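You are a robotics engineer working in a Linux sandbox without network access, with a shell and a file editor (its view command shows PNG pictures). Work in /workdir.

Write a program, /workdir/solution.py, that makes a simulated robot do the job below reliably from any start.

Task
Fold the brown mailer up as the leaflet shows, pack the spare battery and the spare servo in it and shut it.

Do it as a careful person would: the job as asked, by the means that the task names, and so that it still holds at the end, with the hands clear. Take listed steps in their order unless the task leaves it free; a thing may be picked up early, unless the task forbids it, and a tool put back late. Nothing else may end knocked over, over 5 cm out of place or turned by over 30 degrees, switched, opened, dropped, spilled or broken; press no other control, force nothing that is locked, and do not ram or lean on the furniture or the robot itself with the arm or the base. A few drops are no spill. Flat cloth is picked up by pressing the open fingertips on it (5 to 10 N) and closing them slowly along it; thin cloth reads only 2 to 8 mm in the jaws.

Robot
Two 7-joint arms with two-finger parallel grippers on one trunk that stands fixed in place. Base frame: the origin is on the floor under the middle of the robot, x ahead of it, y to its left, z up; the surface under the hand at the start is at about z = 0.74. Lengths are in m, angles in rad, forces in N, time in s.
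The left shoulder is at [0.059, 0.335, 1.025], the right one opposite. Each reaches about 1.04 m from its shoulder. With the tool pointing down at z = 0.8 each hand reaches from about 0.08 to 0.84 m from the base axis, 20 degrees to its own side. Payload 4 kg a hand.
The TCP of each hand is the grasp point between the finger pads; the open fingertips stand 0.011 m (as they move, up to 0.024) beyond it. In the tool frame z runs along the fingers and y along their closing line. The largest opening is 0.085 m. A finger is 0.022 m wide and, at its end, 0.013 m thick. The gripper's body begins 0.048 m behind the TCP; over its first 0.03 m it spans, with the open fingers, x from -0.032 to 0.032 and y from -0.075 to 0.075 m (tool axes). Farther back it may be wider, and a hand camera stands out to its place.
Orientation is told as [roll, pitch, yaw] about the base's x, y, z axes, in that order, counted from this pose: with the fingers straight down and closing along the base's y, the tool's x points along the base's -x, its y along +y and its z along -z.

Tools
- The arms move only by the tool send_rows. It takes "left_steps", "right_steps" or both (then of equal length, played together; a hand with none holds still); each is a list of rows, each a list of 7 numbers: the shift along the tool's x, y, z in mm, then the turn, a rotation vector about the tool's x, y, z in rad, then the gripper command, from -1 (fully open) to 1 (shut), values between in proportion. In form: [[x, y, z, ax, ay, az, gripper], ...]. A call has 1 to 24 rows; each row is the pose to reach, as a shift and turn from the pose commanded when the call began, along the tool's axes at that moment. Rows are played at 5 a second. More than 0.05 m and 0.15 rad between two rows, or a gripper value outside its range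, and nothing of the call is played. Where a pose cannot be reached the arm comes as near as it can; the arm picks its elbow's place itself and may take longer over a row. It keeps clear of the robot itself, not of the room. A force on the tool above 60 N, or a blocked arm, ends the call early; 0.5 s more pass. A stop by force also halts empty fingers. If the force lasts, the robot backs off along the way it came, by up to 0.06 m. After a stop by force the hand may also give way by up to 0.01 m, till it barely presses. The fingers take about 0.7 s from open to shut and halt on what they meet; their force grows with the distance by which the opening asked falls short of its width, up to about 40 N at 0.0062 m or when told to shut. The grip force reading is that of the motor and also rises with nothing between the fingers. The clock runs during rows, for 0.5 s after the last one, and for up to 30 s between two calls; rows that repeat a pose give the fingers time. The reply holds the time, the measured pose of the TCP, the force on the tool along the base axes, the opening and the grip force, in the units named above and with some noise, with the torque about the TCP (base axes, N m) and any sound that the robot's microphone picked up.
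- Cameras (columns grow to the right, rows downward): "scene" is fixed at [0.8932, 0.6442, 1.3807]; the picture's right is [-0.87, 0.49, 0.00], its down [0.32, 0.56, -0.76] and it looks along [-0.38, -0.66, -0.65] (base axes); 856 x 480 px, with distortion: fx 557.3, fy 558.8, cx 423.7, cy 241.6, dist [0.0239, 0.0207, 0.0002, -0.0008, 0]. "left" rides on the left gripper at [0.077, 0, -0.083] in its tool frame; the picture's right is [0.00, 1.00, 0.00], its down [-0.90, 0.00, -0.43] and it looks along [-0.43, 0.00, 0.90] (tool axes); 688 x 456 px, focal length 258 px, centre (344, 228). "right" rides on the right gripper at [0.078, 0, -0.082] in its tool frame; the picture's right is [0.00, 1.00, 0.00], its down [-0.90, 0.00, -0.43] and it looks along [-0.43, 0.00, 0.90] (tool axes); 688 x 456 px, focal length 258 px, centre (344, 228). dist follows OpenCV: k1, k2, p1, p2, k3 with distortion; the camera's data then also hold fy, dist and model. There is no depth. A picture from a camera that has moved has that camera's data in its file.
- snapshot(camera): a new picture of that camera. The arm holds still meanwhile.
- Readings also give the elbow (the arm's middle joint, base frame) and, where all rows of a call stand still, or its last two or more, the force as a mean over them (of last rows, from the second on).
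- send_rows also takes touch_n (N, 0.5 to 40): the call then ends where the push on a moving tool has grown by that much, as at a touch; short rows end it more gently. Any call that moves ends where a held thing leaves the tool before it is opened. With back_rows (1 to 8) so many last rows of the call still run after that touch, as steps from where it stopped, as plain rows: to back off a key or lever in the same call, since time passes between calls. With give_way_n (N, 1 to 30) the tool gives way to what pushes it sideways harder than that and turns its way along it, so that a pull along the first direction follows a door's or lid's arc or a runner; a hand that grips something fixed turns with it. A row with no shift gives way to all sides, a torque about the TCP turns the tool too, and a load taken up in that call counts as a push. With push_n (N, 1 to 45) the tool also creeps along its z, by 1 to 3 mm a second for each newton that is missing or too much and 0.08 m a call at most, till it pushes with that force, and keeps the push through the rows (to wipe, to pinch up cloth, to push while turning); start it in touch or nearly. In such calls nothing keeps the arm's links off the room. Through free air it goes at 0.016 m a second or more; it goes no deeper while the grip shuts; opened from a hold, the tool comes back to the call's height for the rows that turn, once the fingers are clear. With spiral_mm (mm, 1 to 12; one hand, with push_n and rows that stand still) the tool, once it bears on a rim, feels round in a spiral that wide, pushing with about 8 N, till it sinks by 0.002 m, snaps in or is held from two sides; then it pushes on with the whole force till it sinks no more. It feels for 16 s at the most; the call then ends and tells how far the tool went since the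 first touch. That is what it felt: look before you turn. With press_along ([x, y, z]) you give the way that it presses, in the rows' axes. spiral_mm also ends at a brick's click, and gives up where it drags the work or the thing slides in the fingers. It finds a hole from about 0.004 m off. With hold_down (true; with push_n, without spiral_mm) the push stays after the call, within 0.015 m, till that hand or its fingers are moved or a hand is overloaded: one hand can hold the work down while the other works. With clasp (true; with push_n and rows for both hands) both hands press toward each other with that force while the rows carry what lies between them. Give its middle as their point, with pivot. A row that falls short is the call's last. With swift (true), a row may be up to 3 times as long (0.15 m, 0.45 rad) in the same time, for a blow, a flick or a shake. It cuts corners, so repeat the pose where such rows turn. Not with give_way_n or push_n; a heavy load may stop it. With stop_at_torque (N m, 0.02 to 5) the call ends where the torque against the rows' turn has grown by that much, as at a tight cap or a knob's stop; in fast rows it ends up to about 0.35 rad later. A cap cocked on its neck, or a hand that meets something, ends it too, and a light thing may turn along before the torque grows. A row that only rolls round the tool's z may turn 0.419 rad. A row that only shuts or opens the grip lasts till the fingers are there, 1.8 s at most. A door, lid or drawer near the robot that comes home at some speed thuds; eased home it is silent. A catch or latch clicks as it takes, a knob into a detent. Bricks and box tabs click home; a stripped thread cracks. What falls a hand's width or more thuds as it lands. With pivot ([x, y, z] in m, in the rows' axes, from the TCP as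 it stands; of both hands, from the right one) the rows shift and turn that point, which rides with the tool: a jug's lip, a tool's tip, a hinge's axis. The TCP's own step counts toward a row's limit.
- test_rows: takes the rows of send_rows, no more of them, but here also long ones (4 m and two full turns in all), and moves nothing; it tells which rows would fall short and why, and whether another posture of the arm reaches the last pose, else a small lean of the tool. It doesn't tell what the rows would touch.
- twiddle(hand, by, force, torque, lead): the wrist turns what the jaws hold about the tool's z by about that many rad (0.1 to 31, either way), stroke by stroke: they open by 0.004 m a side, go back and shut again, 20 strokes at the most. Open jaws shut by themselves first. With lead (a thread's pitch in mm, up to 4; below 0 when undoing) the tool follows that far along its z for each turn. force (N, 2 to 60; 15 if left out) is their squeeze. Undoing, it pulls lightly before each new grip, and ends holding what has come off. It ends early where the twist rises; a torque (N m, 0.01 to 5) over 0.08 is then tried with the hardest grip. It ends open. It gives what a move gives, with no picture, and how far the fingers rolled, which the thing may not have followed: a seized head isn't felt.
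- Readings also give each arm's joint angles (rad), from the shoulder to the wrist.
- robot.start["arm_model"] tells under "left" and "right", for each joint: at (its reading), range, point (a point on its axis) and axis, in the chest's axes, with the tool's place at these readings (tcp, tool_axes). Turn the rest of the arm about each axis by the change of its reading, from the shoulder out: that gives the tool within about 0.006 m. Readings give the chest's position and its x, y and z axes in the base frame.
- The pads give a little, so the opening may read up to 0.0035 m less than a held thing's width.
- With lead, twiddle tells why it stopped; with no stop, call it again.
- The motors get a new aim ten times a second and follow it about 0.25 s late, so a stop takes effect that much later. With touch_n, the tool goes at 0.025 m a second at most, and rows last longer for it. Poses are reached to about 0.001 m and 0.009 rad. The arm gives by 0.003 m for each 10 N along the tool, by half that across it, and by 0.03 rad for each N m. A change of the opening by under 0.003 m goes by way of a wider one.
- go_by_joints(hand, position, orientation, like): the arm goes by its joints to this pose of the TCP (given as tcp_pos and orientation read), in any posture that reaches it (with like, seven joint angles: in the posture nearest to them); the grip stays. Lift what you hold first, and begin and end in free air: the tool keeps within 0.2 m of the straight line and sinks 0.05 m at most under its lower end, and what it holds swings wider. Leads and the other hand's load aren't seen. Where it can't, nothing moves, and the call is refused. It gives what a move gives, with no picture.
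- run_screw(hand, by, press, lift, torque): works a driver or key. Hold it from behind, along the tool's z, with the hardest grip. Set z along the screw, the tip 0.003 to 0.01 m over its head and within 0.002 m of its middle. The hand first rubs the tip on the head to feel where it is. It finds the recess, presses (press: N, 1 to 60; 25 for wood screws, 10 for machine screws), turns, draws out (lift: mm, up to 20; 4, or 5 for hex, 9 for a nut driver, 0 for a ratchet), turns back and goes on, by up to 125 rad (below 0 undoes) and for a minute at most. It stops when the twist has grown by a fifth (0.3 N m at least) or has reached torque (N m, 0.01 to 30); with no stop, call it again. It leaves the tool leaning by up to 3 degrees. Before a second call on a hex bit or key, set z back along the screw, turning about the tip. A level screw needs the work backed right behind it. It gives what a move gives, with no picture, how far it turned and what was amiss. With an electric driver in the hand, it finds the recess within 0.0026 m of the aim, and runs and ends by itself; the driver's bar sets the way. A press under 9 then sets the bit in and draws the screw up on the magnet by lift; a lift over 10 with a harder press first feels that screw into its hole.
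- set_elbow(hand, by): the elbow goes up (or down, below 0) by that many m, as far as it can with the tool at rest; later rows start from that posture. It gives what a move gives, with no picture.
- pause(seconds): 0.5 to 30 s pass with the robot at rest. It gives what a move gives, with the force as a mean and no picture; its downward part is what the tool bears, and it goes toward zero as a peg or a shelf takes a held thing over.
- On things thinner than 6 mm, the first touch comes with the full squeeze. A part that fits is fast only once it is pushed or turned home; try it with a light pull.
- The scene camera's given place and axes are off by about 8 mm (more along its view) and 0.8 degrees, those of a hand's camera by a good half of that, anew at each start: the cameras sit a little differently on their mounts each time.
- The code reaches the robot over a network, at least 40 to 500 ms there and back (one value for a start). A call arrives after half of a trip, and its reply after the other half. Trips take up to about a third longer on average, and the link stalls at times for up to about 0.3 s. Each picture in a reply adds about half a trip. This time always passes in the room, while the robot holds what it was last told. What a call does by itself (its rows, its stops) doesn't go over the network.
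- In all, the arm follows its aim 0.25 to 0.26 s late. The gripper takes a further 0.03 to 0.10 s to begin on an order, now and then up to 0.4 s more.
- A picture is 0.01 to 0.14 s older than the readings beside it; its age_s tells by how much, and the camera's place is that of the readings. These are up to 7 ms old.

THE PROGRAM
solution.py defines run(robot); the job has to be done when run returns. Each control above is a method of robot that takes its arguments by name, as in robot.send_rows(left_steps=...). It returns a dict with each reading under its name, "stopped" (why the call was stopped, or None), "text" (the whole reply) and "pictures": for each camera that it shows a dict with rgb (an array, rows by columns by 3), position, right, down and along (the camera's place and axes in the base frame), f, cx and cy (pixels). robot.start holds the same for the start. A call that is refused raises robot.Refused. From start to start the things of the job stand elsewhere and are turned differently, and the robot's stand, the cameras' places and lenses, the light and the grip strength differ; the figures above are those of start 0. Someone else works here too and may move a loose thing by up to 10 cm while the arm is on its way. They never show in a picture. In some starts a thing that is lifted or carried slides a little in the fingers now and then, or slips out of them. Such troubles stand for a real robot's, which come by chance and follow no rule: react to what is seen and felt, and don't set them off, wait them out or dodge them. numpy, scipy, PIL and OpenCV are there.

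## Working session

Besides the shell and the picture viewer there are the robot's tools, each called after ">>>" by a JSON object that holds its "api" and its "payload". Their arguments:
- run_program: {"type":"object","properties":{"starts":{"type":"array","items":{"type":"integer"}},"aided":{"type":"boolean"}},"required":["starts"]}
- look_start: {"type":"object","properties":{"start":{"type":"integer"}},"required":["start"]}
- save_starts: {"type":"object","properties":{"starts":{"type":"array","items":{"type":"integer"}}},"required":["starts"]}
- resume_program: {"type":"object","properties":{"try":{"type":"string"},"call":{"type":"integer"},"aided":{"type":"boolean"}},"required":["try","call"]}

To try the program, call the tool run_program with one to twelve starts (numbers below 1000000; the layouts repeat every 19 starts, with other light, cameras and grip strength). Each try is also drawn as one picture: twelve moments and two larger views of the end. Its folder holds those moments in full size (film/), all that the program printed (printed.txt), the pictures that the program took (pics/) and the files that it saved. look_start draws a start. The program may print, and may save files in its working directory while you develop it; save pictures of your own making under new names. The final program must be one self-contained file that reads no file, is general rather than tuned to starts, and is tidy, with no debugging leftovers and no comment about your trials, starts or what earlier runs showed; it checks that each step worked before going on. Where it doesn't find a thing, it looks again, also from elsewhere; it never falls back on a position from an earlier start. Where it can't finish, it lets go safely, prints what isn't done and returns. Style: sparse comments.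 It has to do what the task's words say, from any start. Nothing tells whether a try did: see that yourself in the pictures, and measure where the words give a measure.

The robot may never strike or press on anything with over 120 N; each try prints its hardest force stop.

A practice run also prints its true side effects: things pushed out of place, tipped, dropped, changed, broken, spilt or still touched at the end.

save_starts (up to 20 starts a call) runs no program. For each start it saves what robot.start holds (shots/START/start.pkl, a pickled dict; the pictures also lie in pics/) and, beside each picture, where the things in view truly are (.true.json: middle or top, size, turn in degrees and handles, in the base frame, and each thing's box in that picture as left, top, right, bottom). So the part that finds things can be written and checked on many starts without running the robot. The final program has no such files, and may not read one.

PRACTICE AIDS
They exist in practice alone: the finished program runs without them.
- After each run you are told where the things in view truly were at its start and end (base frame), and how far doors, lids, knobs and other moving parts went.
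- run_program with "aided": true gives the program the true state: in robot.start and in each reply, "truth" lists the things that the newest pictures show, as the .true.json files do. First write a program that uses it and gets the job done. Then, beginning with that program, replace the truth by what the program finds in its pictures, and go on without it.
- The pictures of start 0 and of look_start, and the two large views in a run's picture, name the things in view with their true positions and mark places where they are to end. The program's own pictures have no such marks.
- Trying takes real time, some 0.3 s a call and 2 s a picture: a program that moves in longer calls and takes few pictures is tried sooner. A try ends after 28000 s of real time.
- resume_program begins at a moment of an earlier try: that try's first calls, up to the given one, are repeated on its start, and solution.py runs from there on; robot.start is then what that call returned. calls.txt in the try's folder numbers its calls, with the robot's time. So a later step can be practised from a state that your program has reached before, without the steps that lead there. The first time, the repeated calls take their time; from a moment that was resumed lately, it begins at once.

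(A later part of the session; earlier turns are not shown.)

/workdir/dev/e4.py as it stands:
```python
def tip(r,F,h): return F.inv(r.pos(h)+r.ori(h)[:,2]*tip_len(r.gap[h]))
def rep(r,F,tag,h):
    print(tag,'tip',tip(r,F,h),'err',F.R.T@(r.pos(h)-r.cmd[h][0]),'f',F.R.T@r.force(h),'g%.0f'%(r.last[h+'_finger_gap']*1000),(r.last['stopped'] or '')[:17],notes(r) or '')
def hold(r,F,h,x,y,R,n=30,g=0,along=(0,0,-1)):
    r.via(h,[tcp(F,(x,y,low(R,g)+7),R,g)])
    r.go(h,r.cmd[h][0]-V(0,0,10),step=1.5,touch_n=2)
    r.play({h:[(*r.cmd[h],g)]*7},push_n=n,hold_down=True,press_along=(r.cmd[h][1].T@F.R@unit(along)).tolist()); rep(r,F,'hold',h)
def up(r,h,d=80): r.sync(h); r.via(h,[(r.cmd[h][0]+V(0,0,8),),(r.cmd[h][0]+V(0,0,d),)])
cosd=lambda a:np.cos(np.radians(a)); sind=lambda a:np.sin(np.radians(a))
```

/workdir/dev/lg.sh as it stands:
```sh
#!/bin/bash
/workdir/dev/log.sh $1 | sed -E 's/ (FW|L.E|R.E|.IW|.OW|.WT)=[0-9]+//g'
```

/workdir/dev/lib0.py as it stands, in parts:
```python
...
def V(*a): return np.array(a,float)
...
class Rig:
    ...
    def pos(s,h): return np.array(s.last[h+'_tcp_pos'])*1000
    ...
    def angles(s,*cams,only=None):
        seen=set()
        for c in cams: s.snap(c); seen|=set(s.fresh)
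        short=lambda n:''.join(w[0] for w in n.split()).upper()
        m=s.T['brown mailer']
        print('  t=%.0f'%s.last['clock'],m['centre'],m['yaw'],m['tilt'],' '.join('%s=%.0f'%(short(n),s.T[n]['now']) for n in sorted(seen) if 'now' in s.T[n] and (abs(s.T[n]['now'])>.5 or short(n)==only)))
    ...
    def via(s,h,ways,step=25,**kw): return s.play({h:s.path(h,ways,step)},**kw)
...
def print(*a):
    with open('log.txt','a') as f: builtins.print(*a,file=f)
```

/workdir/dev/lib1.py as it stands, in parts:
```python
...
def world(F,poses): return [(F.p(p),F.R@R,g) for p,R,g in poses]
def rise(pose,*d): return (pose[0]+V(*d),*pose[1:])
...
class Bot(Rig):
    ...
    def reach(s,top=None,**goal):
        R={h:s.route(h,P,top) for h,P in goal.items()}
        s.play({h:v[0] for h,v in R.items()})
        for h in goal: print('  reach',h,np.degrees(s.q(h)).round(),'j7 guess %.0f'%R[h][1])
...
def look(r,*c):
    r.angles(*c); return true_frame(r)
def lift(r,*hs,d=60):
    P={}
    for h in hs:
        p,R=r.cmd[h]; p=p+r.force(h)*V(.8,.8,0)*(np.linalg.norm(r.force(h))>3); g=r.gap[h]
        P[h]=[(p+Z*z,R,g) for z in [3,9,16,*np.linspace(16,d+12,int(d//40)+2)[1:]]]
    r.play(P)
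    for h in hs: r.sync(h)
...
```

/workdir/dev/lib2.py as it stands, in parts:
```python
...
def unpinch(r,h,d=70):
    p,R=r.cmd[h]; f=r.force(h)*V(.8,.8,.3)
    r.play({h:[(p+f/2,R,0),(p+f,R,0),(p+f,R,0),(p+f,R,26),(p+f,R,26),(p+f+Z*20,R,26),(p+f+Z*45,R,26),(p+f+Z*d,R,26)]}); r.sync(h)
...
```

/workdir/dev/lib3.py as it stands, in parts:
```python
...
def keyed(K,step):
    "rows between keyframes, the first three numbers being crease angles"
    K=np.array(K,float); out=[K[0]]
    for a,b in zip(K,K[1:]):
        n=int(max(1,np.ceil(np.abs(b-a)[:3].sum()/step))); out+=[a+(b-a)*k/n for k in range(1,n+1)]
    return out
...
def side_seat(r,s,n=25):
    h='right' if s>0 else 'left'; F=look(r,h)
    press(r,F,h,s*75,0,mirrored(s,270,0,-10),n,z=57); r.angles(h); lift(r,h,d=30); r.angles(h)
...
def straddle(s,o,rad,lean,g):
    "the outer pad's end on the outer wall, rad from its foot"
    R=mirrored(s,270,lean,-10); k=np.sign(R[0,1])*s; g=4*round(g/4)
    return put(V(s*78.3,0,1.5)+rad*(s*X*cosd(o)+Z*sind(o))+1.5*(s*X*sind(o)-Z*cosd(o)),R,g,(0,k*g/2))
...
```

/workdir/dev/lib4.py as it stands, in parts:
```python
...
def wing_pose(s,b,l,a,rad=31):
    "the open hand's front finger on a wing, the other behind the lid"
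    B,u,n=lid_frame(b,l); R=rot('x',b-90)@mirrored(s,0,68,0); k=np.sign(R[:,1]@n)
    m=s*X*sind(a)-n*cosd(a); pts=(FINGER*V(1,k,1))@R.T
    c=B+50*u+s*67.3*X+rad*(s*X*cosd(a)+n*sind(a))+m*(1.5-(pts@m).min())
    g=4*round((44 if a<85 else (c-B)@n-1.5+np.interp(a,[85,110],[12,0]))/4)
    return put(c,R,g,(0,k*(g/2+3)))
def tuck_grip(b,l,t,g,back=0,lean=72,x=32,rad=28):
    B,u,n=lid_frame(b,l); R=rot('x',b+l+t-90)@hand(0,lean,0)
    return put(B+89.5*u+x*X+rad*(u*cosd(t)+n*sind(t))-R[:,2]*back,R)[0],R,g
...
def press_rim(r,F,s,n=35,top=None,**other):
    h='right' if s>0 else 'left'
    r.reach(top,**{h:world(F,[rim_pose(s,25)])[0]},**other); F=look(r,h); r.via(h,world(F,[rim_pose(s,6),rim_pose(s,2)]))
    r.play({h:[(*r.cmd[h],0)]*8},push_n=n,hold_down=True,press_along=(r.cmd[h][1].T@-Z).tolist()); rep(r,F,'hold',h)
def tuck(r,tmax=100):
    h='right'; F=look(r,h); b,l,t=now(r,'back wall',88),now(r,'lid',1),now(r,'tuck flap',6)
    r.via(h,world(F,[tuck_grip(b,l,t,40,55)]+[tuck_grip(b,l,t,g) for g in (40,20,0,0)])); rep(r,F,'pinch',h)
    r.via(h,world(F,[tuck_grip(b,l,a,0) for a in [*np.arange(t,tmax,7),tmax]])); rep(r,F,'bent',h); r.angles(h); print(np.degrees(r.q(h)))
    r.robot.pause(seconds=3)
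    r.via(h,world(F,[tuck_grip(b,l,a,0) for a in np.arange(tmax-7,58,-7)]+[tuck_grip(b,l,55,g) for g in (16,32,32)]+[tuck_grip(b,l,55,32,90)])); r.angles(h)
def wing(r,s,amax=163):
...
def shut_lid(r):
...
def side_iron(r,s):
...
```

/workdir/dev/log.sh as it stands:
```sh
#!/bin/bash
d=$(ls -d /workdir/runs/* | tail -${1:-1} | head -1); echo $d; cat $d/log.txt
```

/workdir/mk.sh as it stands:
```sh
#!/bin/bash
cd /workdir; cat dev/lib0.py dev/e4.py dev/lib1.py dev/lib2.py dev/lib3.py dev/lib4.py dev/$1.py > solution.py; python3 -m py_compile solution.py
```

```bash
cd /workdir && cat >> dev/lib4.py <<'EOF'
def side_roll(r,s):
    h='right' if s>0 else 'left'; F=look(r,h); o=49
    K=[(o-4,44,32,44),(70,44,27,44),(91,45,18,40),(91,37,10,38),(91,30,4,32),(91,26,0,24),(91,27,0,20),(91,28,0,16),(91,29,0,12),(91,31,0,8),(91,31,0,4),(91,25,0,4),(91,19,0,4),(91,13,0,4)]
    P=[straddle(s,*K[0])]
    r.via(h,world(F,[rise(P[0],s*10,0,55),rise(P[0],s*5,0,25),rise(P[0],s*3,0,10)]))
    for a,b in ((0,5),(5,7),(7,9),(9,10),(10,11),(11,12),(12,13)):
        P=[straddle(s,*k) for k in keyed(K[a:b+1],7)]
        r.via(h,world(F,P)); rep(r,F,'roll',h); click='click' in r.last['text']; r.angles(h)
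        if click: break
    p,R=r.cmd[h]; p=V(*p[:2],r.pos(h)[2])
    r.via(h,[(p+Z*z,R,g) for z,g in ((0,r.gap[h]),(0,16),(0,30),(0,30),(70,30))]); r.angles(h)
    return click
EOF
cat > dev/e22.py <<'EOF'
def run(robot):
    r=Bot(robot); r.gap['left']=0; F=look(r,'left','right')
    side_iron(r,1)
    if side_roll(r,1): side_seat(r,1)
    unpinch(r,'left'); r.angles('left','right','scene')
EOF
./mk.sh e22
```

```text
(no output)
```

>>> {"api": "resume_program", "payload": {"try": "050_start18", "call": 208, "aided": true}}

```text
start 18: the program ran to its end; ended at 395 s after 48 calls; force stops 0; side effects: none; picture: runs/054_start18/film.png
truly, at the start (base frame, m): brown mailer middle [0.322, -0.01, 0.741], turned -124.0 degrees; spare battery middle [0.336, -0.24, 0.748], turned -69.0 degrees; brown mailer inside top [0.325, -0.012, 0.743], turned -124.0 degrees; spare servo middle [0.341, -0.321, 0.749], turned -61.0 degrees; brown mailer left outer wall middle [0.38, 0.077, 0.741], turned to -0.0 degrees (shut 90.0, open 0.0); brown mailer left back ear middle [0.434, 0.029, 0.741], turned to 0.0 degrees (shut 90.0, open 0.0); brown mailer back wall middle [0.383, -0.051, 0.741], turned to -0.0 degrees (shut 90.0, open 0.0); brown mailer left wall top middle [0.397, 0.102, 0.741], turned to -0.0 degrees (shut 90.0, open 0.0); brown mailer left front ear middle [0.315, 0.108, 0.741], turned to -0.0 degrees (shut 90.0, open 0.0); brown mailer left inner wall middle [0.413, 0.126, 0.741], turned to -0.0 degrees (shut 90.0, open 0.0); brown mailer front wall middle [0.262, 0.03, 0.741], turned to 0.0 degrees (shut 90.0, open 0.0); brown mailer left lid wing middle [0.49, -0.019, 0.741], turned to 0.0 degrees (shut 90.0, open 0.0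); brown mailer lid middle [0.442, -0.091, 0.741], turned to -0.0 degrees (shut 90.0, open 0.0); brown mailer right back ear middle [0.329, -0.129, 0.741], turned to 0.0 degrees (shut 90.0, open 0.0); brown mailer right outer wall middle [0.264, -0.097, 0.741], turned to -0.0 degrees (shut 90.0, open 0.0); brown mailer right front ear middle [0.21, -0.049, 0.741], turned to -0.0 degrees (shut 90.0, open 0.0)
truly, at the end (base frame, m): brown mailer middle [0.439, 0.027, 0.741], turned -91.0 degrees; spare battery middle [0.336, -0.24, 0.748], turned -69.0 degrees; brown mailer inside top [0.443, 0.027, 0.743], turned -91.0 degrees; spare servo middle [0.341, -0.321, 0.749], turned -61.0 degrees; brown mailer right wall top middle [0.438, -0.049, 0.795], turned to 90.2 degrees (shut 90.0, open 0.0); brown mailer right lid wing middle [0.497, -0.06, 0.839], turned to -1.4 degrees (shut 90.0, open 0.0); brown mailer left wall top middle [0.44, 0.102, 0.795], turned to 87.1 degrees (shut 90.0, open 0.0); brown mailer right outer wall middle [0.438, -0.052, 0.768], turned to 89.4 degrees (shut 90.0, open 0.0); brown mailer right inner wall middle [0.438, -0.045, 0.769], turned to 89.1 degrees (shut 90.0, open 0.0); brown mailer right front ear middle [0.411, -0.048, 0.767], turned to 89.3 degrees (shut 90.0, open 0.0); brown mailer right back ear middle [0.468, -0.049, 0.769], turned to 89.3 degrees (shut 90.0, open 0.0); brown mailer left front ear middle [0.413, 0.102, 0.767], turned to 89.4 degrees (shut 90.0, open 0.0); brown mailer front wall middle [0.392, 0.027, 0.768], turned to 89.4 degrees (shut 90.0, open 0.0); brown mailer left inner wall middle [0.44, 0.098, 0.769], turned to 92.1 degrees (shut 90.0, open 0.0); brown mailer left outer wall middle [0.44, 0.105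, 0.768], turned to 89.4 degrees (shut 90.0, open 0.0); brown mailer lid middle [0.498, 0.026, 0.839], turned to -0.3 degrees (shut 90.0, open 0.0)
truly, parts that move: brown mailer left outer wall turns from 90 (shut) to 0 (open) degrees: -0 at the start, -0 to 89.5 on the way, 89.4 at the end; brown mailer left back ear turns from 90 (shut) to 0 (open) degrees: 0 at the start, 0 to 89.3 on the way, 89.3 at the end; brown mailer back wall turns from 90 (shut) to 0 (open) degrees: -0 at the start, -0 to 83 on the way, 82.9 at the end; brown mailer left wall top turns from 90 (shut) to 0 (open) degrees: -0 at the start, -0 to 87.1 on the way, 87.1 at the end; brown mailer left front ear turns from 90 (shut) to 0 (open) degrees: -0 at the start, -0 to 89.4 on the way, 89.4 at the end; brown mailer left inner wall turns from 90 (shut) to 0 (open) degrees: -0 at the start, -0 to 92.9 on the way, 92.1 at the end; brown mailer front wall turns from 90 (shut) to 0 (open) degrees: 0 at the start, 0 to 89.8 on the way, 89.4 at the end; brown mailer left lid wing turns from 90 (shut) to 0 (open) degrees: 0 at the start, 0 to 0.1 on the way, 0.1 at the end
```

```bash
cd /workdir && dev/log.sh | sed -E 's/ (LBE|LFE|LIW|LOW|LWT|RLW)=[-0-9]+//g' | tail -28
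```

```text
  t=359 [0.44, 0.02, 0.741] -90.0 0 BW=83 FW=90 RBE=93 RFE=95 RIW=63 ROW=91 RWT=41
iron tip [67.3  0.5 58.5] err [-0.2  0.5  5.5] f [ 2.  -1.6 12.7] g0  
  t=360 [0.44, 0.02, 0.741] -90.0 0 FW=90 RBE=92 RFE=94 RIW=55 ROW=91 RWT=72
iron tip [67.   1.  56.2] err [-2.   0.9  7.2] f [ 0.8 -0.3 12.7] g0  
  t=361 [0.44, 0.02, 0.741] -90.0 0 FW=90 RBE=90 RFE=90 RIW=54 ROW=90 RWT=87
iron tip [67.4  1.1 54.7] err [-3.8  0.9  9.4] f [-0.8 -1.2 16.3] g0  
  t=362 [0.44, 0.02, 0.741] -90.0 0 FW=90 RBE=89 RFE=89 RIW=54 ROW=90 RWT=90
  t=371 [0.44, 0.02, 0.742] -90.0 0 BW=83 FW=90 RBE=82 RFE=86 RIW=54 ROW=52 RWT=53
  t=371 [0.44, 0.02, 0.742] -90.0 0 BW=83 FW=90 RBE=82 RFE=86 RIW=54 ROW=52 RWT=53
roll tip [67.3  0.2 29.7] err [0.1 0.1 2.2] f [ 2.7 -1.6  3.2] g24  
  t=377 [0.44, 0.02, 0.741] -90.0 0 BW=83 FW=90 RBE=90 RFE=90 RIW=76 ROW=90 RWT=74
roll tip [71.7  0.3 29.4] err [ 0.3  0.3 -0.1] f [ 2.2  2.3 -0.7] g16  
  t=379 [0.44, 0.02, 0.742] -90.0 0 BW=83 FW=90 RBE=90 RFE=90 RIW=91 ROW=90 RWT=76
roll tip [74.9  0.1 30.5] err [-0.4  0.1 -2. ] f [ 3.   1.1 -4.4] g9  
  t=380 [0.44, 0.02, 0.742] -90.0 1 BW=83 FW=90 RBE=90 RFE=90 RIW=110 ROW=90 RWT=70
roll tip [75.  -0.4 31.1] err [-2.2 -0.4 -1.4] f [-1.   0.7 -5.7] g10  
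  t=382 [0.44, 0.02, 0.742] -90.0 1 BW=83 FW=90 RBE=90 RFE=90 RIW=110 ROW=90 RWT=70
roll tip [75.1 -0.1 29.9] err [-2.2 -0.1  3.4] f [-1.9 -1.3  4.2] g10  
  t=383 [0.44, 0.02, 0.741] -90.0 0 BW=83 FW=90 RBE=89 RFE=89 RIW=109 ROW=90 RWT=71
roll tip [75.2  0.9 26.3] err [-2.1  0.8  5.7] f [-0.5 -0.6  7.1] g10  ['heard: click']
  t=384 [0.44, 0.02, 0.741] -90.0 0 BW=83 FW=90 RBE=89 RFE=89 RIW=99 ROW=90 RWT=82
  t=386 [0.44, 0.02, 0.742] -90.0 0 FW=90 RBE=89 RFE=89 RIW=98 ROW=90 RWT=81
  t=386 [0.44, 0.02, 0.742] -90.0 0 FW=90 RBE=89 RFE=89 RIW=98 ROW=90 RWT=81
  reach right [ 38.  32.  -3. 108.  14.  33. 128.] j7 guess 139
hold tip [72.9 -1.1 56.8] err [0. 0. 0.] f [ 3.5 -5.9 25.4] g0  
  t=391 [0.44, 0.02, 0.741] -90.0 0 FW=90 RBE=90 RFE=90 RIW=89 ROW=90 RWT=90
  t=392 [0.44, 0.02, 0.742] -90.0 0 FW=89 RBE=89 RFE=89 RIW=89 ROW=89 RWT=90
  t=395 [0.439, 0.027, 0.741] -91.0 0 FW=89 RBE=89 RFE=89 RIW=89 ROW=89 RWT=90
```

```bash
cd /workdir; tail -6 runs/054_start18/calls.txt; cat > dev/e23.py <<'EOF'
def run(robot):
    r=Bot(robot); F=look(r,'left','right'); b=83; r.T.setdefault('back wall',{'now':83,'at':0})
    press_rim(r,F,1,top=900,left=world(F,[rise(wing_pose(-1,b,0,0),-60,10,20)])[0])
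    wing(r,-1); lift(r,'right',d=60); F=look(r,'left','right')
    press_rim(r,F,-1,top=930,right=world(F,[tuck_grip(b,0,6,40,90)])[0])
    tuck(r)
    r.reach(right=world(F,[rise(wing_pose(1,b,0,0),60,10,20)])[0])
    wing(r,1); r.angles('left','right','scene')
    shut_lid(r)
    lift(r,'left',d=100); r.robot.pause(seconds=5); r.angles('left','right','scene')
EOF
./mk.sh e23
```

```text
251 392.2 s send_rows
252 392.2 s snapshot
253 394.8 s send_rows
254 394.9 s snapshot
255 395.0 s snapshot
256 395.1 s snapshot
```

>>> {"api": "resume_program", "payload": {"try": "054_start18", "call": 253, "aided": true}}

```text
start 18: the program ran to its end; ended at 538 s after 95 calls; force stops 0; side effects: none; picture: runs/055_start18/film.png
truly, at the start (base frame, m): brown mailer middle [0.322, -0.01, 0.741], turned -124.0 degrees; spare battery middle [0.336, -0.24, 0.748], turned -69.0 degrees; brown mailer inside top [0.325, -0.012, 0.743], turned -124.0 degrees; spare servo middle [0.341, -0.321, 0.749], turned -61.0 degrees; brown mailer left outer wall middle [0.38, 0.077, 0.741], turned to -0.0 degrees (shut 90.0, open 0.0); brown mailer left back ear middle [0.434, 0.029, 0.741], turned to 0.0 degrees (shut 90.0, open 0.0); brown mailer back wall middle [0.383, -0.051, 0.741], turned to -0.0 degrees (shut 90.0, open 0.0); brown mailer left wall top middle [0.397, 0.102, 0.741], turned to -0.0 degrees (shut 90.0, open 0.0); brown mailer left front ear middle [0.315, 0.108, 0.741], turned to -0.0 degrees (shut 90.0, open 0.0); brown mailer left inner wall middle [0.413, 0.126, 0.741], turned to -0.0 degrees (shut 90.0, open 0.0); brown mailer front wall middle [0.262, 0.03, 0.741], turned to 0.0 degrees (shut 90.0, open 0.0); brown mailer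 left lid wing middle [0.49, -0.019, 0.741], turned to 0.0 degrees (shut 90.0, open 0.0); brown mailer lid middle [0.442, -0.091, 0.741], turned to -0.0 degrees (shut 90.0, open 0.0); brown mailer right back ear middle [0.329, -0.129, 0.741], turned to 0.0 degrees (shut 90.0, open 0.0); brown mailer right outer wall middle [0.264, -0.097, 0.741], turned to -0.0 degrees (shut 90.0, open 0.0); brown mailer right front ear middle [0.21, -0.049, 0.741], turned to -0.0 degrees (shut 90.0, open 0.0)
truly, at the end (base frame, m): spare battery middle [0.336, -0.24, 0.748], turned -69.0 degrees; spare servo middle [0.341, -0.321, 0.749], turned -61.0 degrees; brown mailer lid middle [0.44, 0.025, 0.792], turned to 91.8 degrees (shut 90.0, open 0.0); brown mailer right wall top middle [0.439, -0.05, 0.795], turned to 89.7 degrees (shut 90.0, open 0.0); brown mailer left wall top middle [0.439, 0.101, 0.795], turned to 87.9 degrees (shut 90.0, open 0.0); brown mailer front wall middle [0.391, 0.026, 0.768], turned to 86.9 degrees (shut 90.0, open 0.0); brown mailer tuck flap middle [0.395, 0.026, 0.767], turned to 87.6 degrees (shut 90.0, open 0.0); brown mailer right lid wing middle [0.441, -0.04, 0.773], turned to 94.3 degrees (shut 90.0, open 0.0); brown mailer right front ear middle [0.411, -0.05, 0.768], turned to 89.3 degrees (shut 90.0, open 0.0); brown mailer right inner wall middle [0.439, -0.046, 0.769], turned to 89.5 degrees (shut 90.0, open 0.0); brown mailer right outer wall middle [0.439, -0.053, 0.768], turned to 89.5 degrees (shut 90.0, open 0.0); brown mailer left lid wing middle [0.441, 0.091, 0.773], turned to 95.1 degrees (shut 90.0, open 0.0); brown mailer left front ear middle [0.411, 0.101, 0.768], turned to 89.3 degrees (shut 90.0, open 0.0); brown mailer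 left inner wall middle [0.439, 0.097, 0.769], turned to 91.3 degrees (shut 90.0, open 0.0); brown mailer left outer wall middle [0.439, 0.104, 0.768], turned to 89.4 degrees (shut 90.0, open 0.0); brown mailer back wall middle [0.485, 0.025, 0.768], turned to 91.1 degrees (shut 90.0, open 0.0)
truly, parts that move: brown mailer left outer wall turns from 90 (shut) to 0 (open) degrees: -0 at the start, -0 to 90.5 on the way, 89.4 at the end; brown mailer left back ear turns from 90 (shut) to 0 (open) degrees: 0 at the start, 0 to 90 on the way, 90 at the end; brown mailer back wall turns from 90 (shut) to 0 (open) degrees: -0 at the start, -0 to 91.5 on the way, 91.1 at the end; brown mailer left wall top turns from 90 (shut) to 0 (open) degrees: -0 at the start, -0 to 87.9 on the way, 87.9 at the end; brown mailer left front ear turns from 90 (shut) to 0 (open) degrees: -0 at the start, -0 to 90 on the way, 89.3 at the end; brown mailer left inner wall turns from 90 (shut) to 0 (open) degrees: -0 at the start, -0 to 92.9 on the way, 91.3 at the end; brown mailer front wall turns from 90 (shut) to 0 (open) degrees: 0 at the start, 0 to 89.8 on the way, 86.9 at the end; brown mailer left lid wing turns from 90 (shut) to 0 (open) degrees: 0 at the start, 0 to 164.4 on the way, 95.1 at the end
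```

```bash
cd /workdir && dev/lg.sh
```

```text
/workdir/runs/055_start18
  t=396 [0.439, 0.026, 0.741] -91.0 0 RLW=-1
  reach right [ 65.  27.  36. 130. -86.  16. -44.] j7 guess -129
  reach left [ -8.  59.  17.  88. -69.  94. -35.] j7 guess -77
  t=405 [0.439, 0.026, 0.741] -91.0 0 BW=83 RLW=-1 TF=5
hold tip [ 81.5 -13.7  53.9] err [0. 0. 0.] f [ 5.  -5.6 35.7] g0  
  t=409 [0.439, 0.026, 0.741] -91.0 0 BW=83 RLW=-1 TF=5
wing tip [-95.6  57.4 100.8] err [-0.9  1.   1.1] f [-1.7  1.4 -0.5] g44  
  t=413 [0.439, 0.027, 0.742] -91.0 0 BW=87 LLW=33 L=9 RLW=-1
wing tip [-69.4  45.3 103.8] err [-1.4  0.3  0.5] f [-1.5  0.1  0.6] g36  
  t=415 [0.439, 0.027, 0.743] -91.0 1 LLW=94 L=4 RLW=-1 TF=5
wing tip [-39.7  53.6 106. ] err [-0.4 -0.3  1.5] f [-0.6 -1.8 -0.5] g12  
  t=418 [0.44, 0.027, 0.742] -91.0 0 LLW=164 L=-5 RLW=-1 TF=5
  t=428 [0.441, 0.028, 0.741] -92.0 0 BW=87 LLW=95 L=-2 RLW=-1 TF=5
  t=430 [0.437, 0.026, 0.741] -92.0 0 LLW=95 L=-1 RLW=-1 TF=5
  reach left [  7.  26. -26. 134. -72.  -7. -43.] j7 guess -116
  reach right [  8.  47.  28. 110. -83.  96. -23.] j7 guess -83
  t=435 [0.437, 0.026, 0.741] -92.0 0 BW=87 LLW=95 L=-1 RLW=-1 TF=5
hold tip [-81.8 -15.2  54.2] err [0. 0. 0.] f [-4.8 -7.7 35.5] g0  
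  t=438 [0.437, 0.026, 0.741] -92.0 0 BW=87 LLW=95 L=-1 RLW=-1 TF=5
pinch tip [ 31.9  55.3 170.5] err [-0.1 -0.8 -1.2] f [-0.   0.7  0. ] g3  
bent tip [ 31.9  27.  141.3] err [-0.1 -1.3  0.2] f [ 0.6 -0.2  4.3] g3  
  t=448 [0.438, 0.025, 0.741] -92.0 0 LLW=95 L=1 RLW=-1 TF=98
[   2.3   70.5    0.8  129.3 -109.8   99.8  113.6]
  t=456 [0.439, 0.025, 0.741] -92.0 0 BW=87 LLW=95 L=1 RLW=-1 TF=53
  reach right [ -1.  58.  21.  97. -77.  91. -30.] j7 guess -84
  t=459 [0.439, 0.025, 0.741] -92.0 0 BW=87 LLW=95 L=1 RLW=-1 TF=53
wing tip [95.3 49.  98.4] err [ 0.6 -0.6 -1.8] f [1.3 1.3 1.2] g44  
  t=463 [0.439, 0.024, 0.742] -92.0 0 BW=92 LLW=95 L=9 RLW=35 TF=53
wing tip [ 68.6  36.2 101.4] err [ 0.5 -1.7 -1.4] f [2.8 0.9 0.6] g36  
  t=465 [0.439, 0.024, 0.744] -92.0 2 BW=91 LLW=95 L=5 RLW=93 TF=53
wing tip [ 39.7  45.4 103.1] err [ 0.4 -1.2 -1.5] f [ 1.4 -1.3 -0.5] g13  
  t=468 [0.44, 0.024, 0.743] -92.0 1 BW=91 LLW=95 L=-4 RLW=163 TF=53
  t=478 [0.441, 0.024, 0.742] -91.0 0 BW=90 LLW=95 L=-1 RLW=94 TF=53
  t=478 [0.441, 0.024, 0.742] -91.0 0 BW=90 LLW=95 L=-1 RLW=94 TF=53
  t=478 [0.441, 0.024, 0.742] -91.0 0 BW=90 LLW=95 L=-1 RLW=94 TF=53
  reach right [ 36.  25.  10.  96. -28.  52.  77.] j7 guess 59
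shut tip [ 21.2 -22.  125.3] err [-0.5 -0.7 -0.8] f [-0.5  2.2  3.1] g82  
  t=490 [0.441, 0.023, 0.741] -91.0 0 BW=92 LLW=95 L=22 RLW=94 TF=53
shut tip [ 21.4 -45.  106.1] err [-0.2 -1.3 -0. ] f [0.8 1.3 3.3] g81  
  t=492 [0.441, 0.023, 0.741] -91.0 0 BW=92 LLW=95 L=52 RLW=94 TF=53
shut tip [ 21.5 -34.1 102.5] err [-0.3 -1.8 -0.2] f [-1.   0.5  1.8] g56  
  t=494 [0.441, 0.023, 0.741] -92.0 0 BW=91 LLW=95 L=53 RLW=94 TF=53
shut tip [ 21.1 -29.3  95.3] err [-0.5 -1.9 -0.7] f [-2.1  0.1  1.9] g44  
  t=497 [0.441, 0.023, 0.741] -92.0 0 BW=91 LLW=95 L=54 RLW=94 TF=70
shut tip [ 21.3 -27.1  92.4] err [-0.3 -2.2 -1.1] f [-1.2 -2.4  2.3] g42  
  t=498 [0.441, 0.023, 0.741] -91.0 0 BW=91 LLW=95 L=54 RLW=94 TF=85
shut tip [ 21.4 -22.9  90.2] err [-0.3 -2.3 -1.3] f [-0.  -2.7  2. ] g36  
  t=500 [0.442, 0.023, 0.741] -91.0 0 BW=91 LLW=95 L=55 RLW=94 TF=103
shut tip [ 21.4 -29.5  72.6] err [-0.3 -1.6 -0.4] f [ 0.4 -3.4  4.3] g32  
  t=502 [0.442, 0.023, 0.741] -91.0 0 LLW=95 L=68 RLW=94 TF=106
shut tip [ 21.4 -37.5  76.2] err [-0.2 -0.3 -1.4] f [0.4 1.4 1.2] g48  
  t=505 [0.442, 0.023, 0.742] -91.0 0 LLW=95 L=67 RLW=94 TF=102
shut tip [ 21.5 -42.5  67. ] err [-0.1 -2.2 -1.2] f [-0.3 -0.4  2.3] g53  
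  t=507 [0.442, 0.023, 0.741] -91.0 0 LLW=95 L=79 RLW=94 TF=97
shut tip [ 21.7 -41.8  55.9] err [-0.1 -0.6  0.2] f [0.3 0.2 4.3] g57  
  t=509 [0.442, 0.023, 0.741] -91.0 0 LLW=95 L=92 RLW=94 TF=88
  t=520 [0.442, 0.023, 0.742] -91.0 1 BW=91 LLW=95 L=92 RLW=94 TF=88
  t=520 [0.442, 0.023, 0.742] -91.0 1 BW=91 LLW=95 L=92 TF=88
  t=532 [0.442, 0.023, 0.742] -91.0 1 BW=91 LLW=95 L=92 RLW=94 TF=88
```

View /workdir/runs/055_start18/film.png

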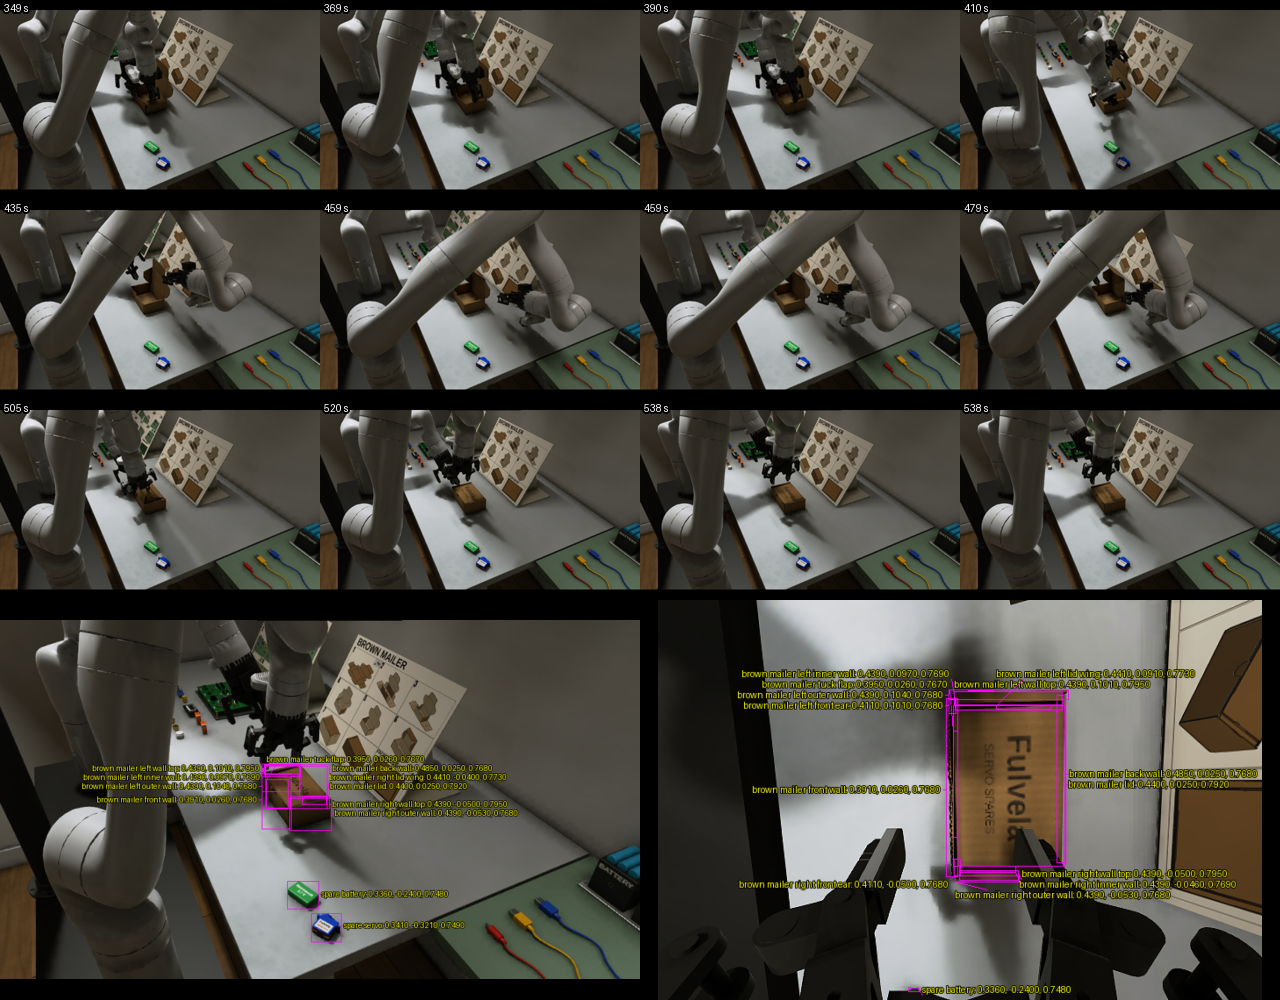

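```bash
cd /workdir; grep -n "heard" runs/055_start18/replies.txt; ls runs/055_start18/pics | wc -l; ls runs/055_start18/pics | tail -12
```

```text
102
396_scene.json
396_scene.png
398_right.json
398_right.png
399_left.json
399_left.png
402_left.json
402_left.png
403_right.json
403_right.png
404_scene.json
404_scene.png
```

```bash
cd /workdir && ls shots/0 shots/0/pics; cat shots/0/pics/000_scene.true.json | head -c 1500; echo; cat shots/0/pics/000_left.json; python3 - <<'EOF'
import json,glob
for k in range(19):
    T={}
    for f in glob.glob(f'shots/{k}/pics/*.true.json'):
        d=json.load(open(f)); d=d if isinstance(d,list) else d.get('things',d)
        for t in d: T[t['name']]=t
    print(k,[(n.replace('spare ','').replace('brown ',''),t.get('centre') or t.get('top'),t.get('yaw')) for n,t in T.items() if not n.startswith('brown mailer ')])
EOF
```

```text
shots/0:
pics
start.pkl

shots/0/pics:
000_left.json
000_left.png
000_left.true.json
000_right.json
000_right.png
000_right.true.json
000_scene.json
000_scene.png
000_scene.true.json
{"time_s": 0.0, "things": [{"name": "brown mailer", "centre": [0.591, 0.149, 0.741], "size": [0.156, 0.093, 0.003], "yaw": -142.0, "tilt": 0, "foot_top_z": [0.74, 0.743], "box": [380, 275, 476, 364]}, {"name": "spare battery", "centre": [0.586, -0.105, 0.748], "size": [0.052, 0.03, 0.016], "yaw": 123.0, "tilt": 0, "foot_top_z": [0.74, 0.756], "box": [346, 212, 378, 234]}, {"name": "brown mailer inside", "top": [0.593, 0.146, 0.743], "size": [0.112, 0.066], "yaw": -142.0}, {"name": "spare servo", "centre": [0.492, -0.068, 0.749], "size": [0.045, 0.037, 0.017], "yaw": 160.0, "tilt": 0, "foot_top_z": [0.74, 0.757], "box": [404, 209, 428, 228]}, {"name": "red plug", "centre": [0.446, -0.38, 0.746], "size": [0.013, 0.013, 0.046], "yaw":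 -45.0, "tilt": 90, "foot_top_z": [0.739, 0.754], "box": [362, 132, 371, 144]}, {"name": "brown mailer right lid wing", "centre": [0.611, -0.017, 0.741], "handles": [[0.603, -0.035, 0.741]], "moves": "turns", "axis": [-0.61, 0.79, 0.0], "pivot": [0.625, -0.005, 0.741], "now": 0.0, "shut_open": [90.0, 0.0], "box": [347, 245, 390, 270]}, {"name": "brown mailer front wall", "centre": [0.547, 0.207, 0.741], "moves": "turns", "axis": [0.79, 0.61, 0.0], "pivot": [0.563, 0.186, 0.741], "now": 0.0, "shut_open": [90.0, 0.0], "box": [441, 291, 507, 375]}, {"name": "brown mailer right front ear", "centre": [0.472, 0.148, 0.741], "handles": [[0.463, 0.136, 0.741]], "moves": "turns", "axis": [-0.61, 0.79, 0.0], "pivot": [0.487, 0.162, 0.741], "now": -0.0, "shut_
{"position": [0.3975, 0.2648, 1.1479], "right": [0.001, 1.0, -0.0007], "down": [0.9031, -0.0006, 0.4295], "along": [0.4295, -0.0011, -0.9031], "f": 257.7, "cx": 344.0, "cy": 228.0, "age_s": 0.041}0 [('mailer', [0.591, 0.149, 0.741], -142.0), ('battery', [0.586, -0.105, 0.748], 123.0), ('servo', [0.492, -0.068, 0.749], 160.0), ('red plug', [0.446, -0.38, 0.746], -45.0), ('yellow plug', [0.489, -0.42, 0.746], -45.0), ('blue plug', [0.531, -0.463, 0.746], -45.0)]
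1 [('mailer', [0.347, 0.021, 0.741], -122.0), ('battery', [0.392, -0.21, 0.748], -49.0), ('servo', [0.307, -0.291, 0.749], -175.0), ('red plug', [0.584, -0.453, 0.746], 0.0), ('yellow plug', [0.643, -0.451, 0.746], 0.0), ('blue plug', [0.703, -0.451, 0.746], 0.0), ('mailer leaflet', [0.739, -0.023, 0.873], -87.0)]
2 [('mailer', [0.291, 0.025, 0.741], -73.0), ('battery', [0.325, -0.21, 0.748], -3.0), ('servo', [0.483, -0.144, 0.749], -50.0), ('mailer leaflet', [0.705, 0.079, 0.873], -75.0), ('red plug', [0.584, -0.403, 0.746], 0.0), ('yellow plug', [0.643, -0.401, 0.746], 0.0)]
3 [('mailer', [0.369, 0.219, 0.741], -114.0), ('battery', [0.471, 0.017, 0.748], -103.0), ('servo', [0.286, -0.054, 0.749], -134.0), ('plug-in relay', [0.348, 0.618, 0.755], -97.0)]
4 [('mailer', [0.303, 0.11, 0.741], -65.0), ('battery', [0.462, -0.087, 0.748], -65.0), ('servo', [0.471, -0.178, 0.749], -15.0), ('red plug', [0.584, -0.303, 0.746], 0.0), ('yellow plug', [0.643, -0.301, 0.746], 0.0), ('mailer leaflet', [0.736, 0.175, 0.873], -79.0), ('blue plug', [0.703, -0.301, 0.746], 0.0)]
5 [('mailer', [0.46, 0.119, 0.741], 46.0), ('battery', [0.513, -0.066, 0.748], -126.0), ('servo', [0.374, -0.11, 0.749], -179.0)]
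6 [('mailer', [0.426, 0.159, 0.741], -62.0), ('battery', [0.36, -0.058, 0.748], 124.0), ('servo', [0.626, -0.128, 0.749], -160.0), ('plug-in relay', [0.398, 0.583, 0.755], -93.0)]
7 [('mailer', [0.376, 0.136, 0.741], -69.0), ('battery', [0.322, -0.161, 0.748], -138.0), ('servo', [0.356, -0.077, 0.749], 158.0)]
8 [('mailer', [0.363, 0.096, 0.741], -106.0), ('battery', [0.561, -0.058, 0.748], 131.0), ('servo', [0.434, -0.165, 0.749], -67.0), ('mailer leaflet', [0.764, 0.077, 0.873], -82.0)]
9 [('mailer', [0.612, 0.101, 0.741], 156.0), ('battery', [0.411, -0.047, 0.748], 98.0), ('servo', [0.389, -0.161, 0.749], 123.0), ('red plug', [0.446, -0.38, 0.746], -45.0)]
10 [('mailer', [0.308, 0.11, 0.741], -86.0), ('battery', [0.344, -0.134, 0.748], 128.0), ('servo', [0.422, -0.116, 0.749], 81.0), ('mailer leaflet', [0.759, 0.074, 0.873], -84.0)]
11 [('mailer', [0.448, 0.18, 0.741], -113.0), ('battery', [0.478, -0.064, 0.748], -105.0), ('servo', [0.477, -0.156, 0.749], 72.0), ('plug-in relay', [0.448, 0.632, 0.755], -93.0), ('push-on knob', [0.378, 0.567, 0.748], -94.0)]
12 [('mailer', [0.492, 0.153, 0.741], -64.0), ('battery', [0.541, -0.124, 0.748], -129.0), ('servo', [0.386, -0.077, 0.749], -43.0)]
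13 [('mailer', [0.354, 0.158, 0.741], -79.0), ('battery', [0.413, -0.128, 0.748], 61.0), ('servo', [0.312, -0.147, 0.749], -131.0), ('red plug', [0.584, -0.353, 0.746], 0.0), ('yellow plug', [0.643, -0.351, 0.746], 0.0), ('mailer leaflet', [0.708, 0.226, 0.873], -77.0), ('blue plug', [0.703, -0.351, 0.746], 0.0)]
14 [('mailer', [0.351, 0.024, 0.741], -106.0), ('battery', [0.369, -0.174, 0.748], -65.0), ('servo', [0.526, -0.267, 0.749], 147.0)]
15 [('mailer', [0.383, 0.183, 0.741], -82.0), ('battery', [0.327, -0.045, 0.748], 50.0), ('servo', [0.488, -0.01, 0.749], -177.0), ('mailer leaflet', [0.749, 0.223, 0.873], -99.0)]
16 [('mailer', [0.46, 0.121, 0.741], -97.0), ('battery', [0.61, -0.096, 0.748], -108.0), ('servo', [0.468, -0.167, 0.749], -28.0)]
17 [('mailer', [0.458, 0.196, 0.741], -124.0), ('battery', [0.358, -0.143, 0.748], -23.0), ('servo', [0.318, -0.059, 0.749], -160.0), ('plug-in relay', [0.398, 0.618, 0.755], -97.0), ('push-on knob', [0.328, 0.617, 0.748], -94.0)]
18 [('mailer', [0.322, -0.01, 0.741], -124.0), ('battery', [0.336, -0.24, 0.748], -69.0), ('servo', [0.341, -0.321, 0.749], -61.0)]
```

```bash
cd /workdir && python3 - <<'EOF'
import cv2,numpy as np
ims=[]
for k in (0,5,9,2,12,13):
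    row=[cv2.resize(cv2.imread(f'shots/{k}/pics/000_{c}.png'),(480,290),interpolation=cv2.INTER_AREA) for c in ('scene','left','right')]
    ims.append(np.hstack(row))
cv2.imwrite('tmp/a.png',np.vstack(ims))
EOF
```

```text
(no output)
```

View /workdir/tmp/a.png

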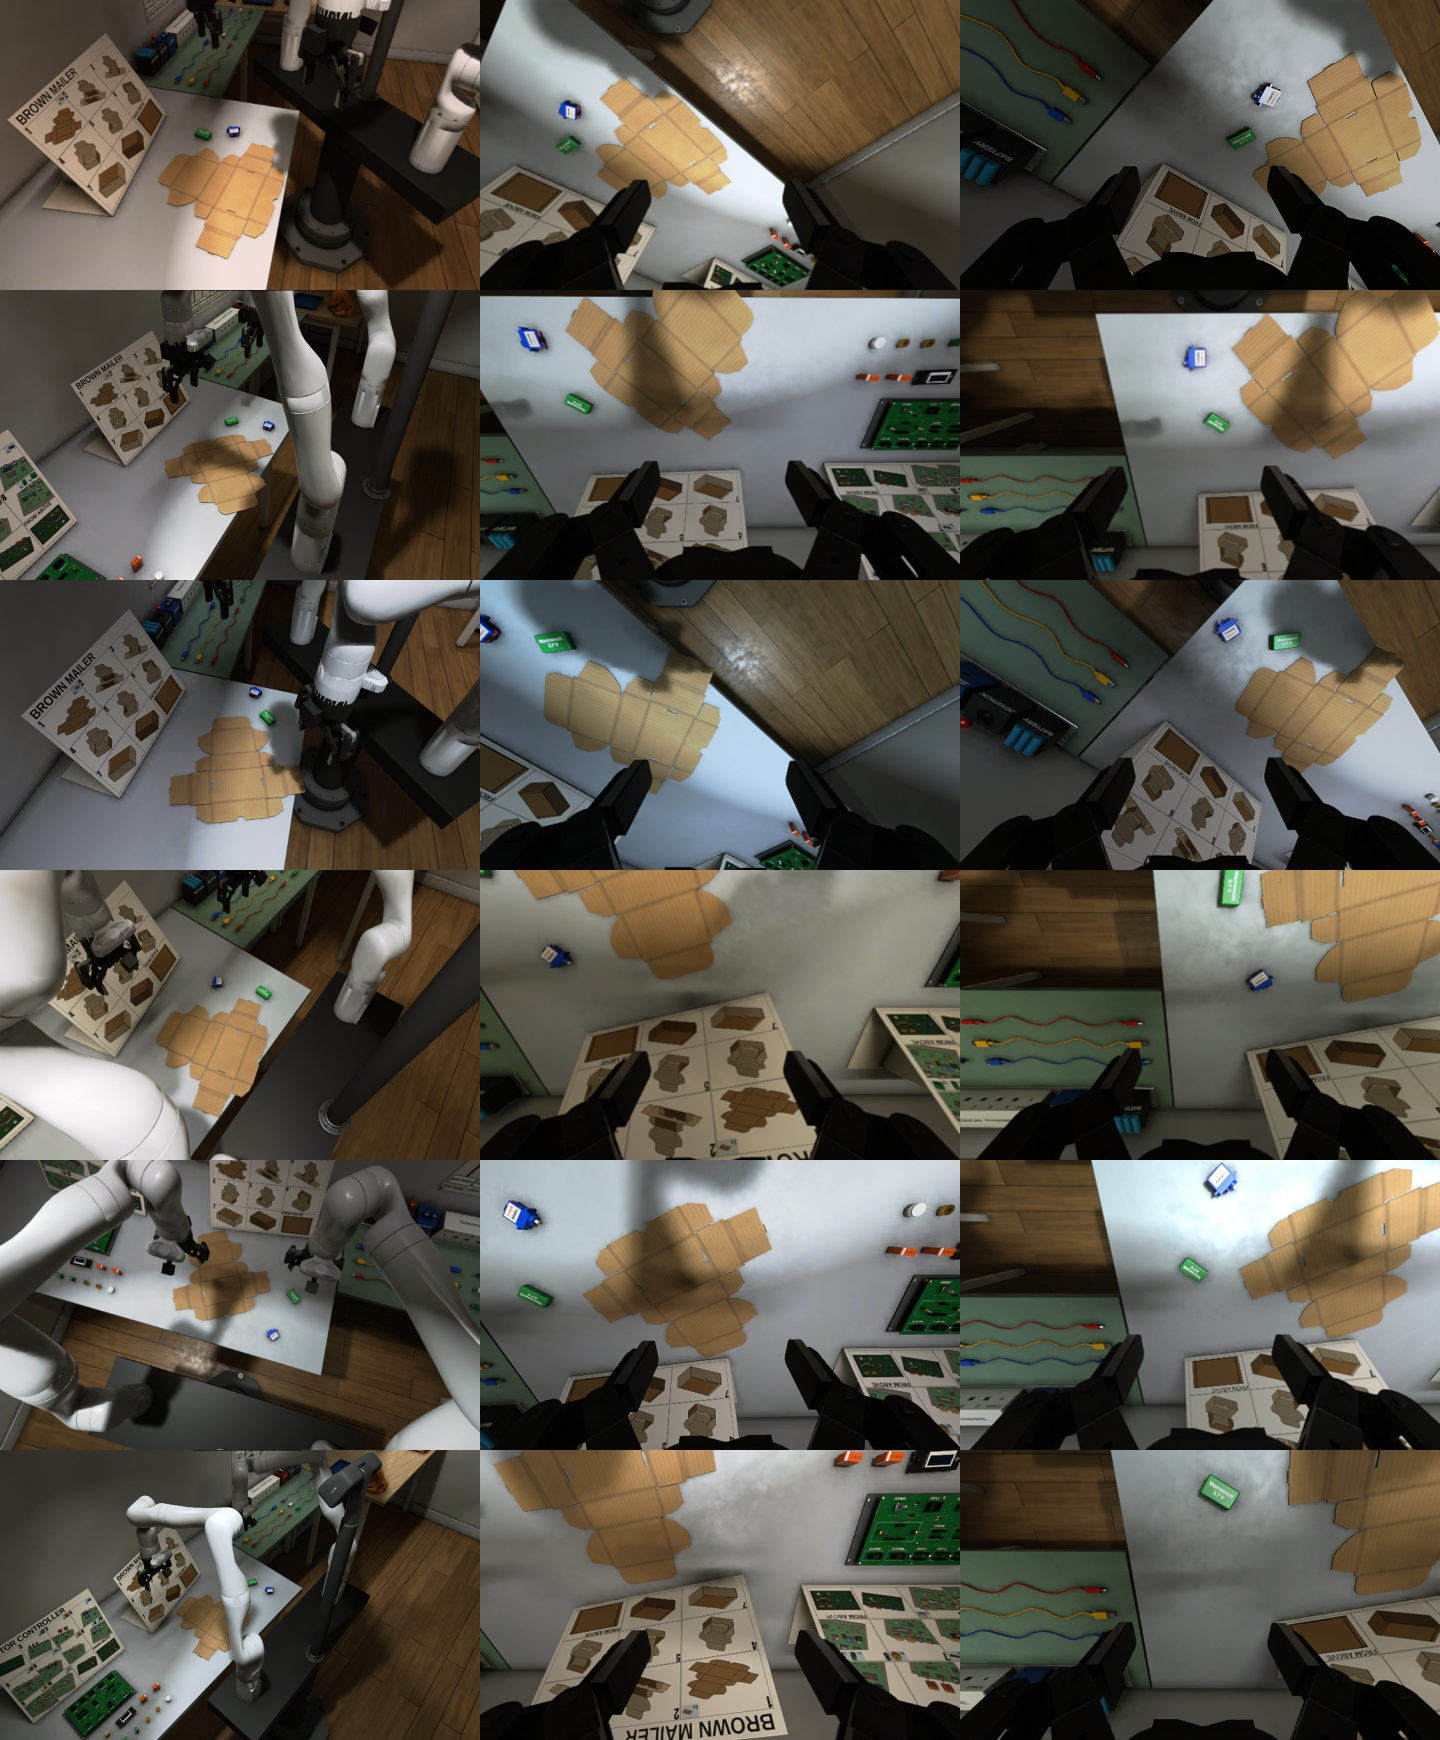

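```bash
cd /workdir && cat > tmp/ortho.py <<'EOF'
import cv2,numpy as np,pickle,sys
def proj(p,P):
    d=P-np.array(p['position'])*1000; z=d@np.array(p['along']); x=d@np.array(p['right'])/z; y=d@np.array(p['down'])/z
    return (p['f']*x+p['cx']).astype('f4'),(p['f']*y+p['cy']).astype('f4')
xs=np.arange(950,100,-2.); ys=np.arange(600,-500,-2.)
Yg,Xg=np.meshgrid(ys,xs); P=np.dstack([Xg,Yg,np.full_like(Xg,740)])
rows=[]
for k in map(int,sys.argv[1:]):
    s=pickle.load(open(f'shots/{k}/start.pkl','rb')); row=[]
    for c in ('scene','left','right'):
        p=s['pictures'][c]; im=cv2.remap(np.ascontiguousarray(p['rgb'][...,::-1]),*proj(p,P),cv2.INTER_LINEAR)
        im=(255*(im/255.)**.7).astype('u1')
        for x in range(200,950,100): cv2.line(im,(0,(950-x)//2),(550,(950-x)//2),(0,0,255),1); cv2.putText(im,str(x),(2,(950-x)//2-2),0,.4,(0,255,255))
        for y in range(-400,600,100): cv2.line(im,((600-y)//2,0),((600-y)//2,430),(0,0,255),1); cv2.putText(im,str(y),((600-y)//2+2,12),0,.4,(0,255,255))
        row.append(im)
    rows.append(np.hstack(row))
cv2.imwrite('tmp/a.png',np.vstack(rows))
EOF
python3 tmp/ortho.py 0 9 5
```

```text
(no output)
```

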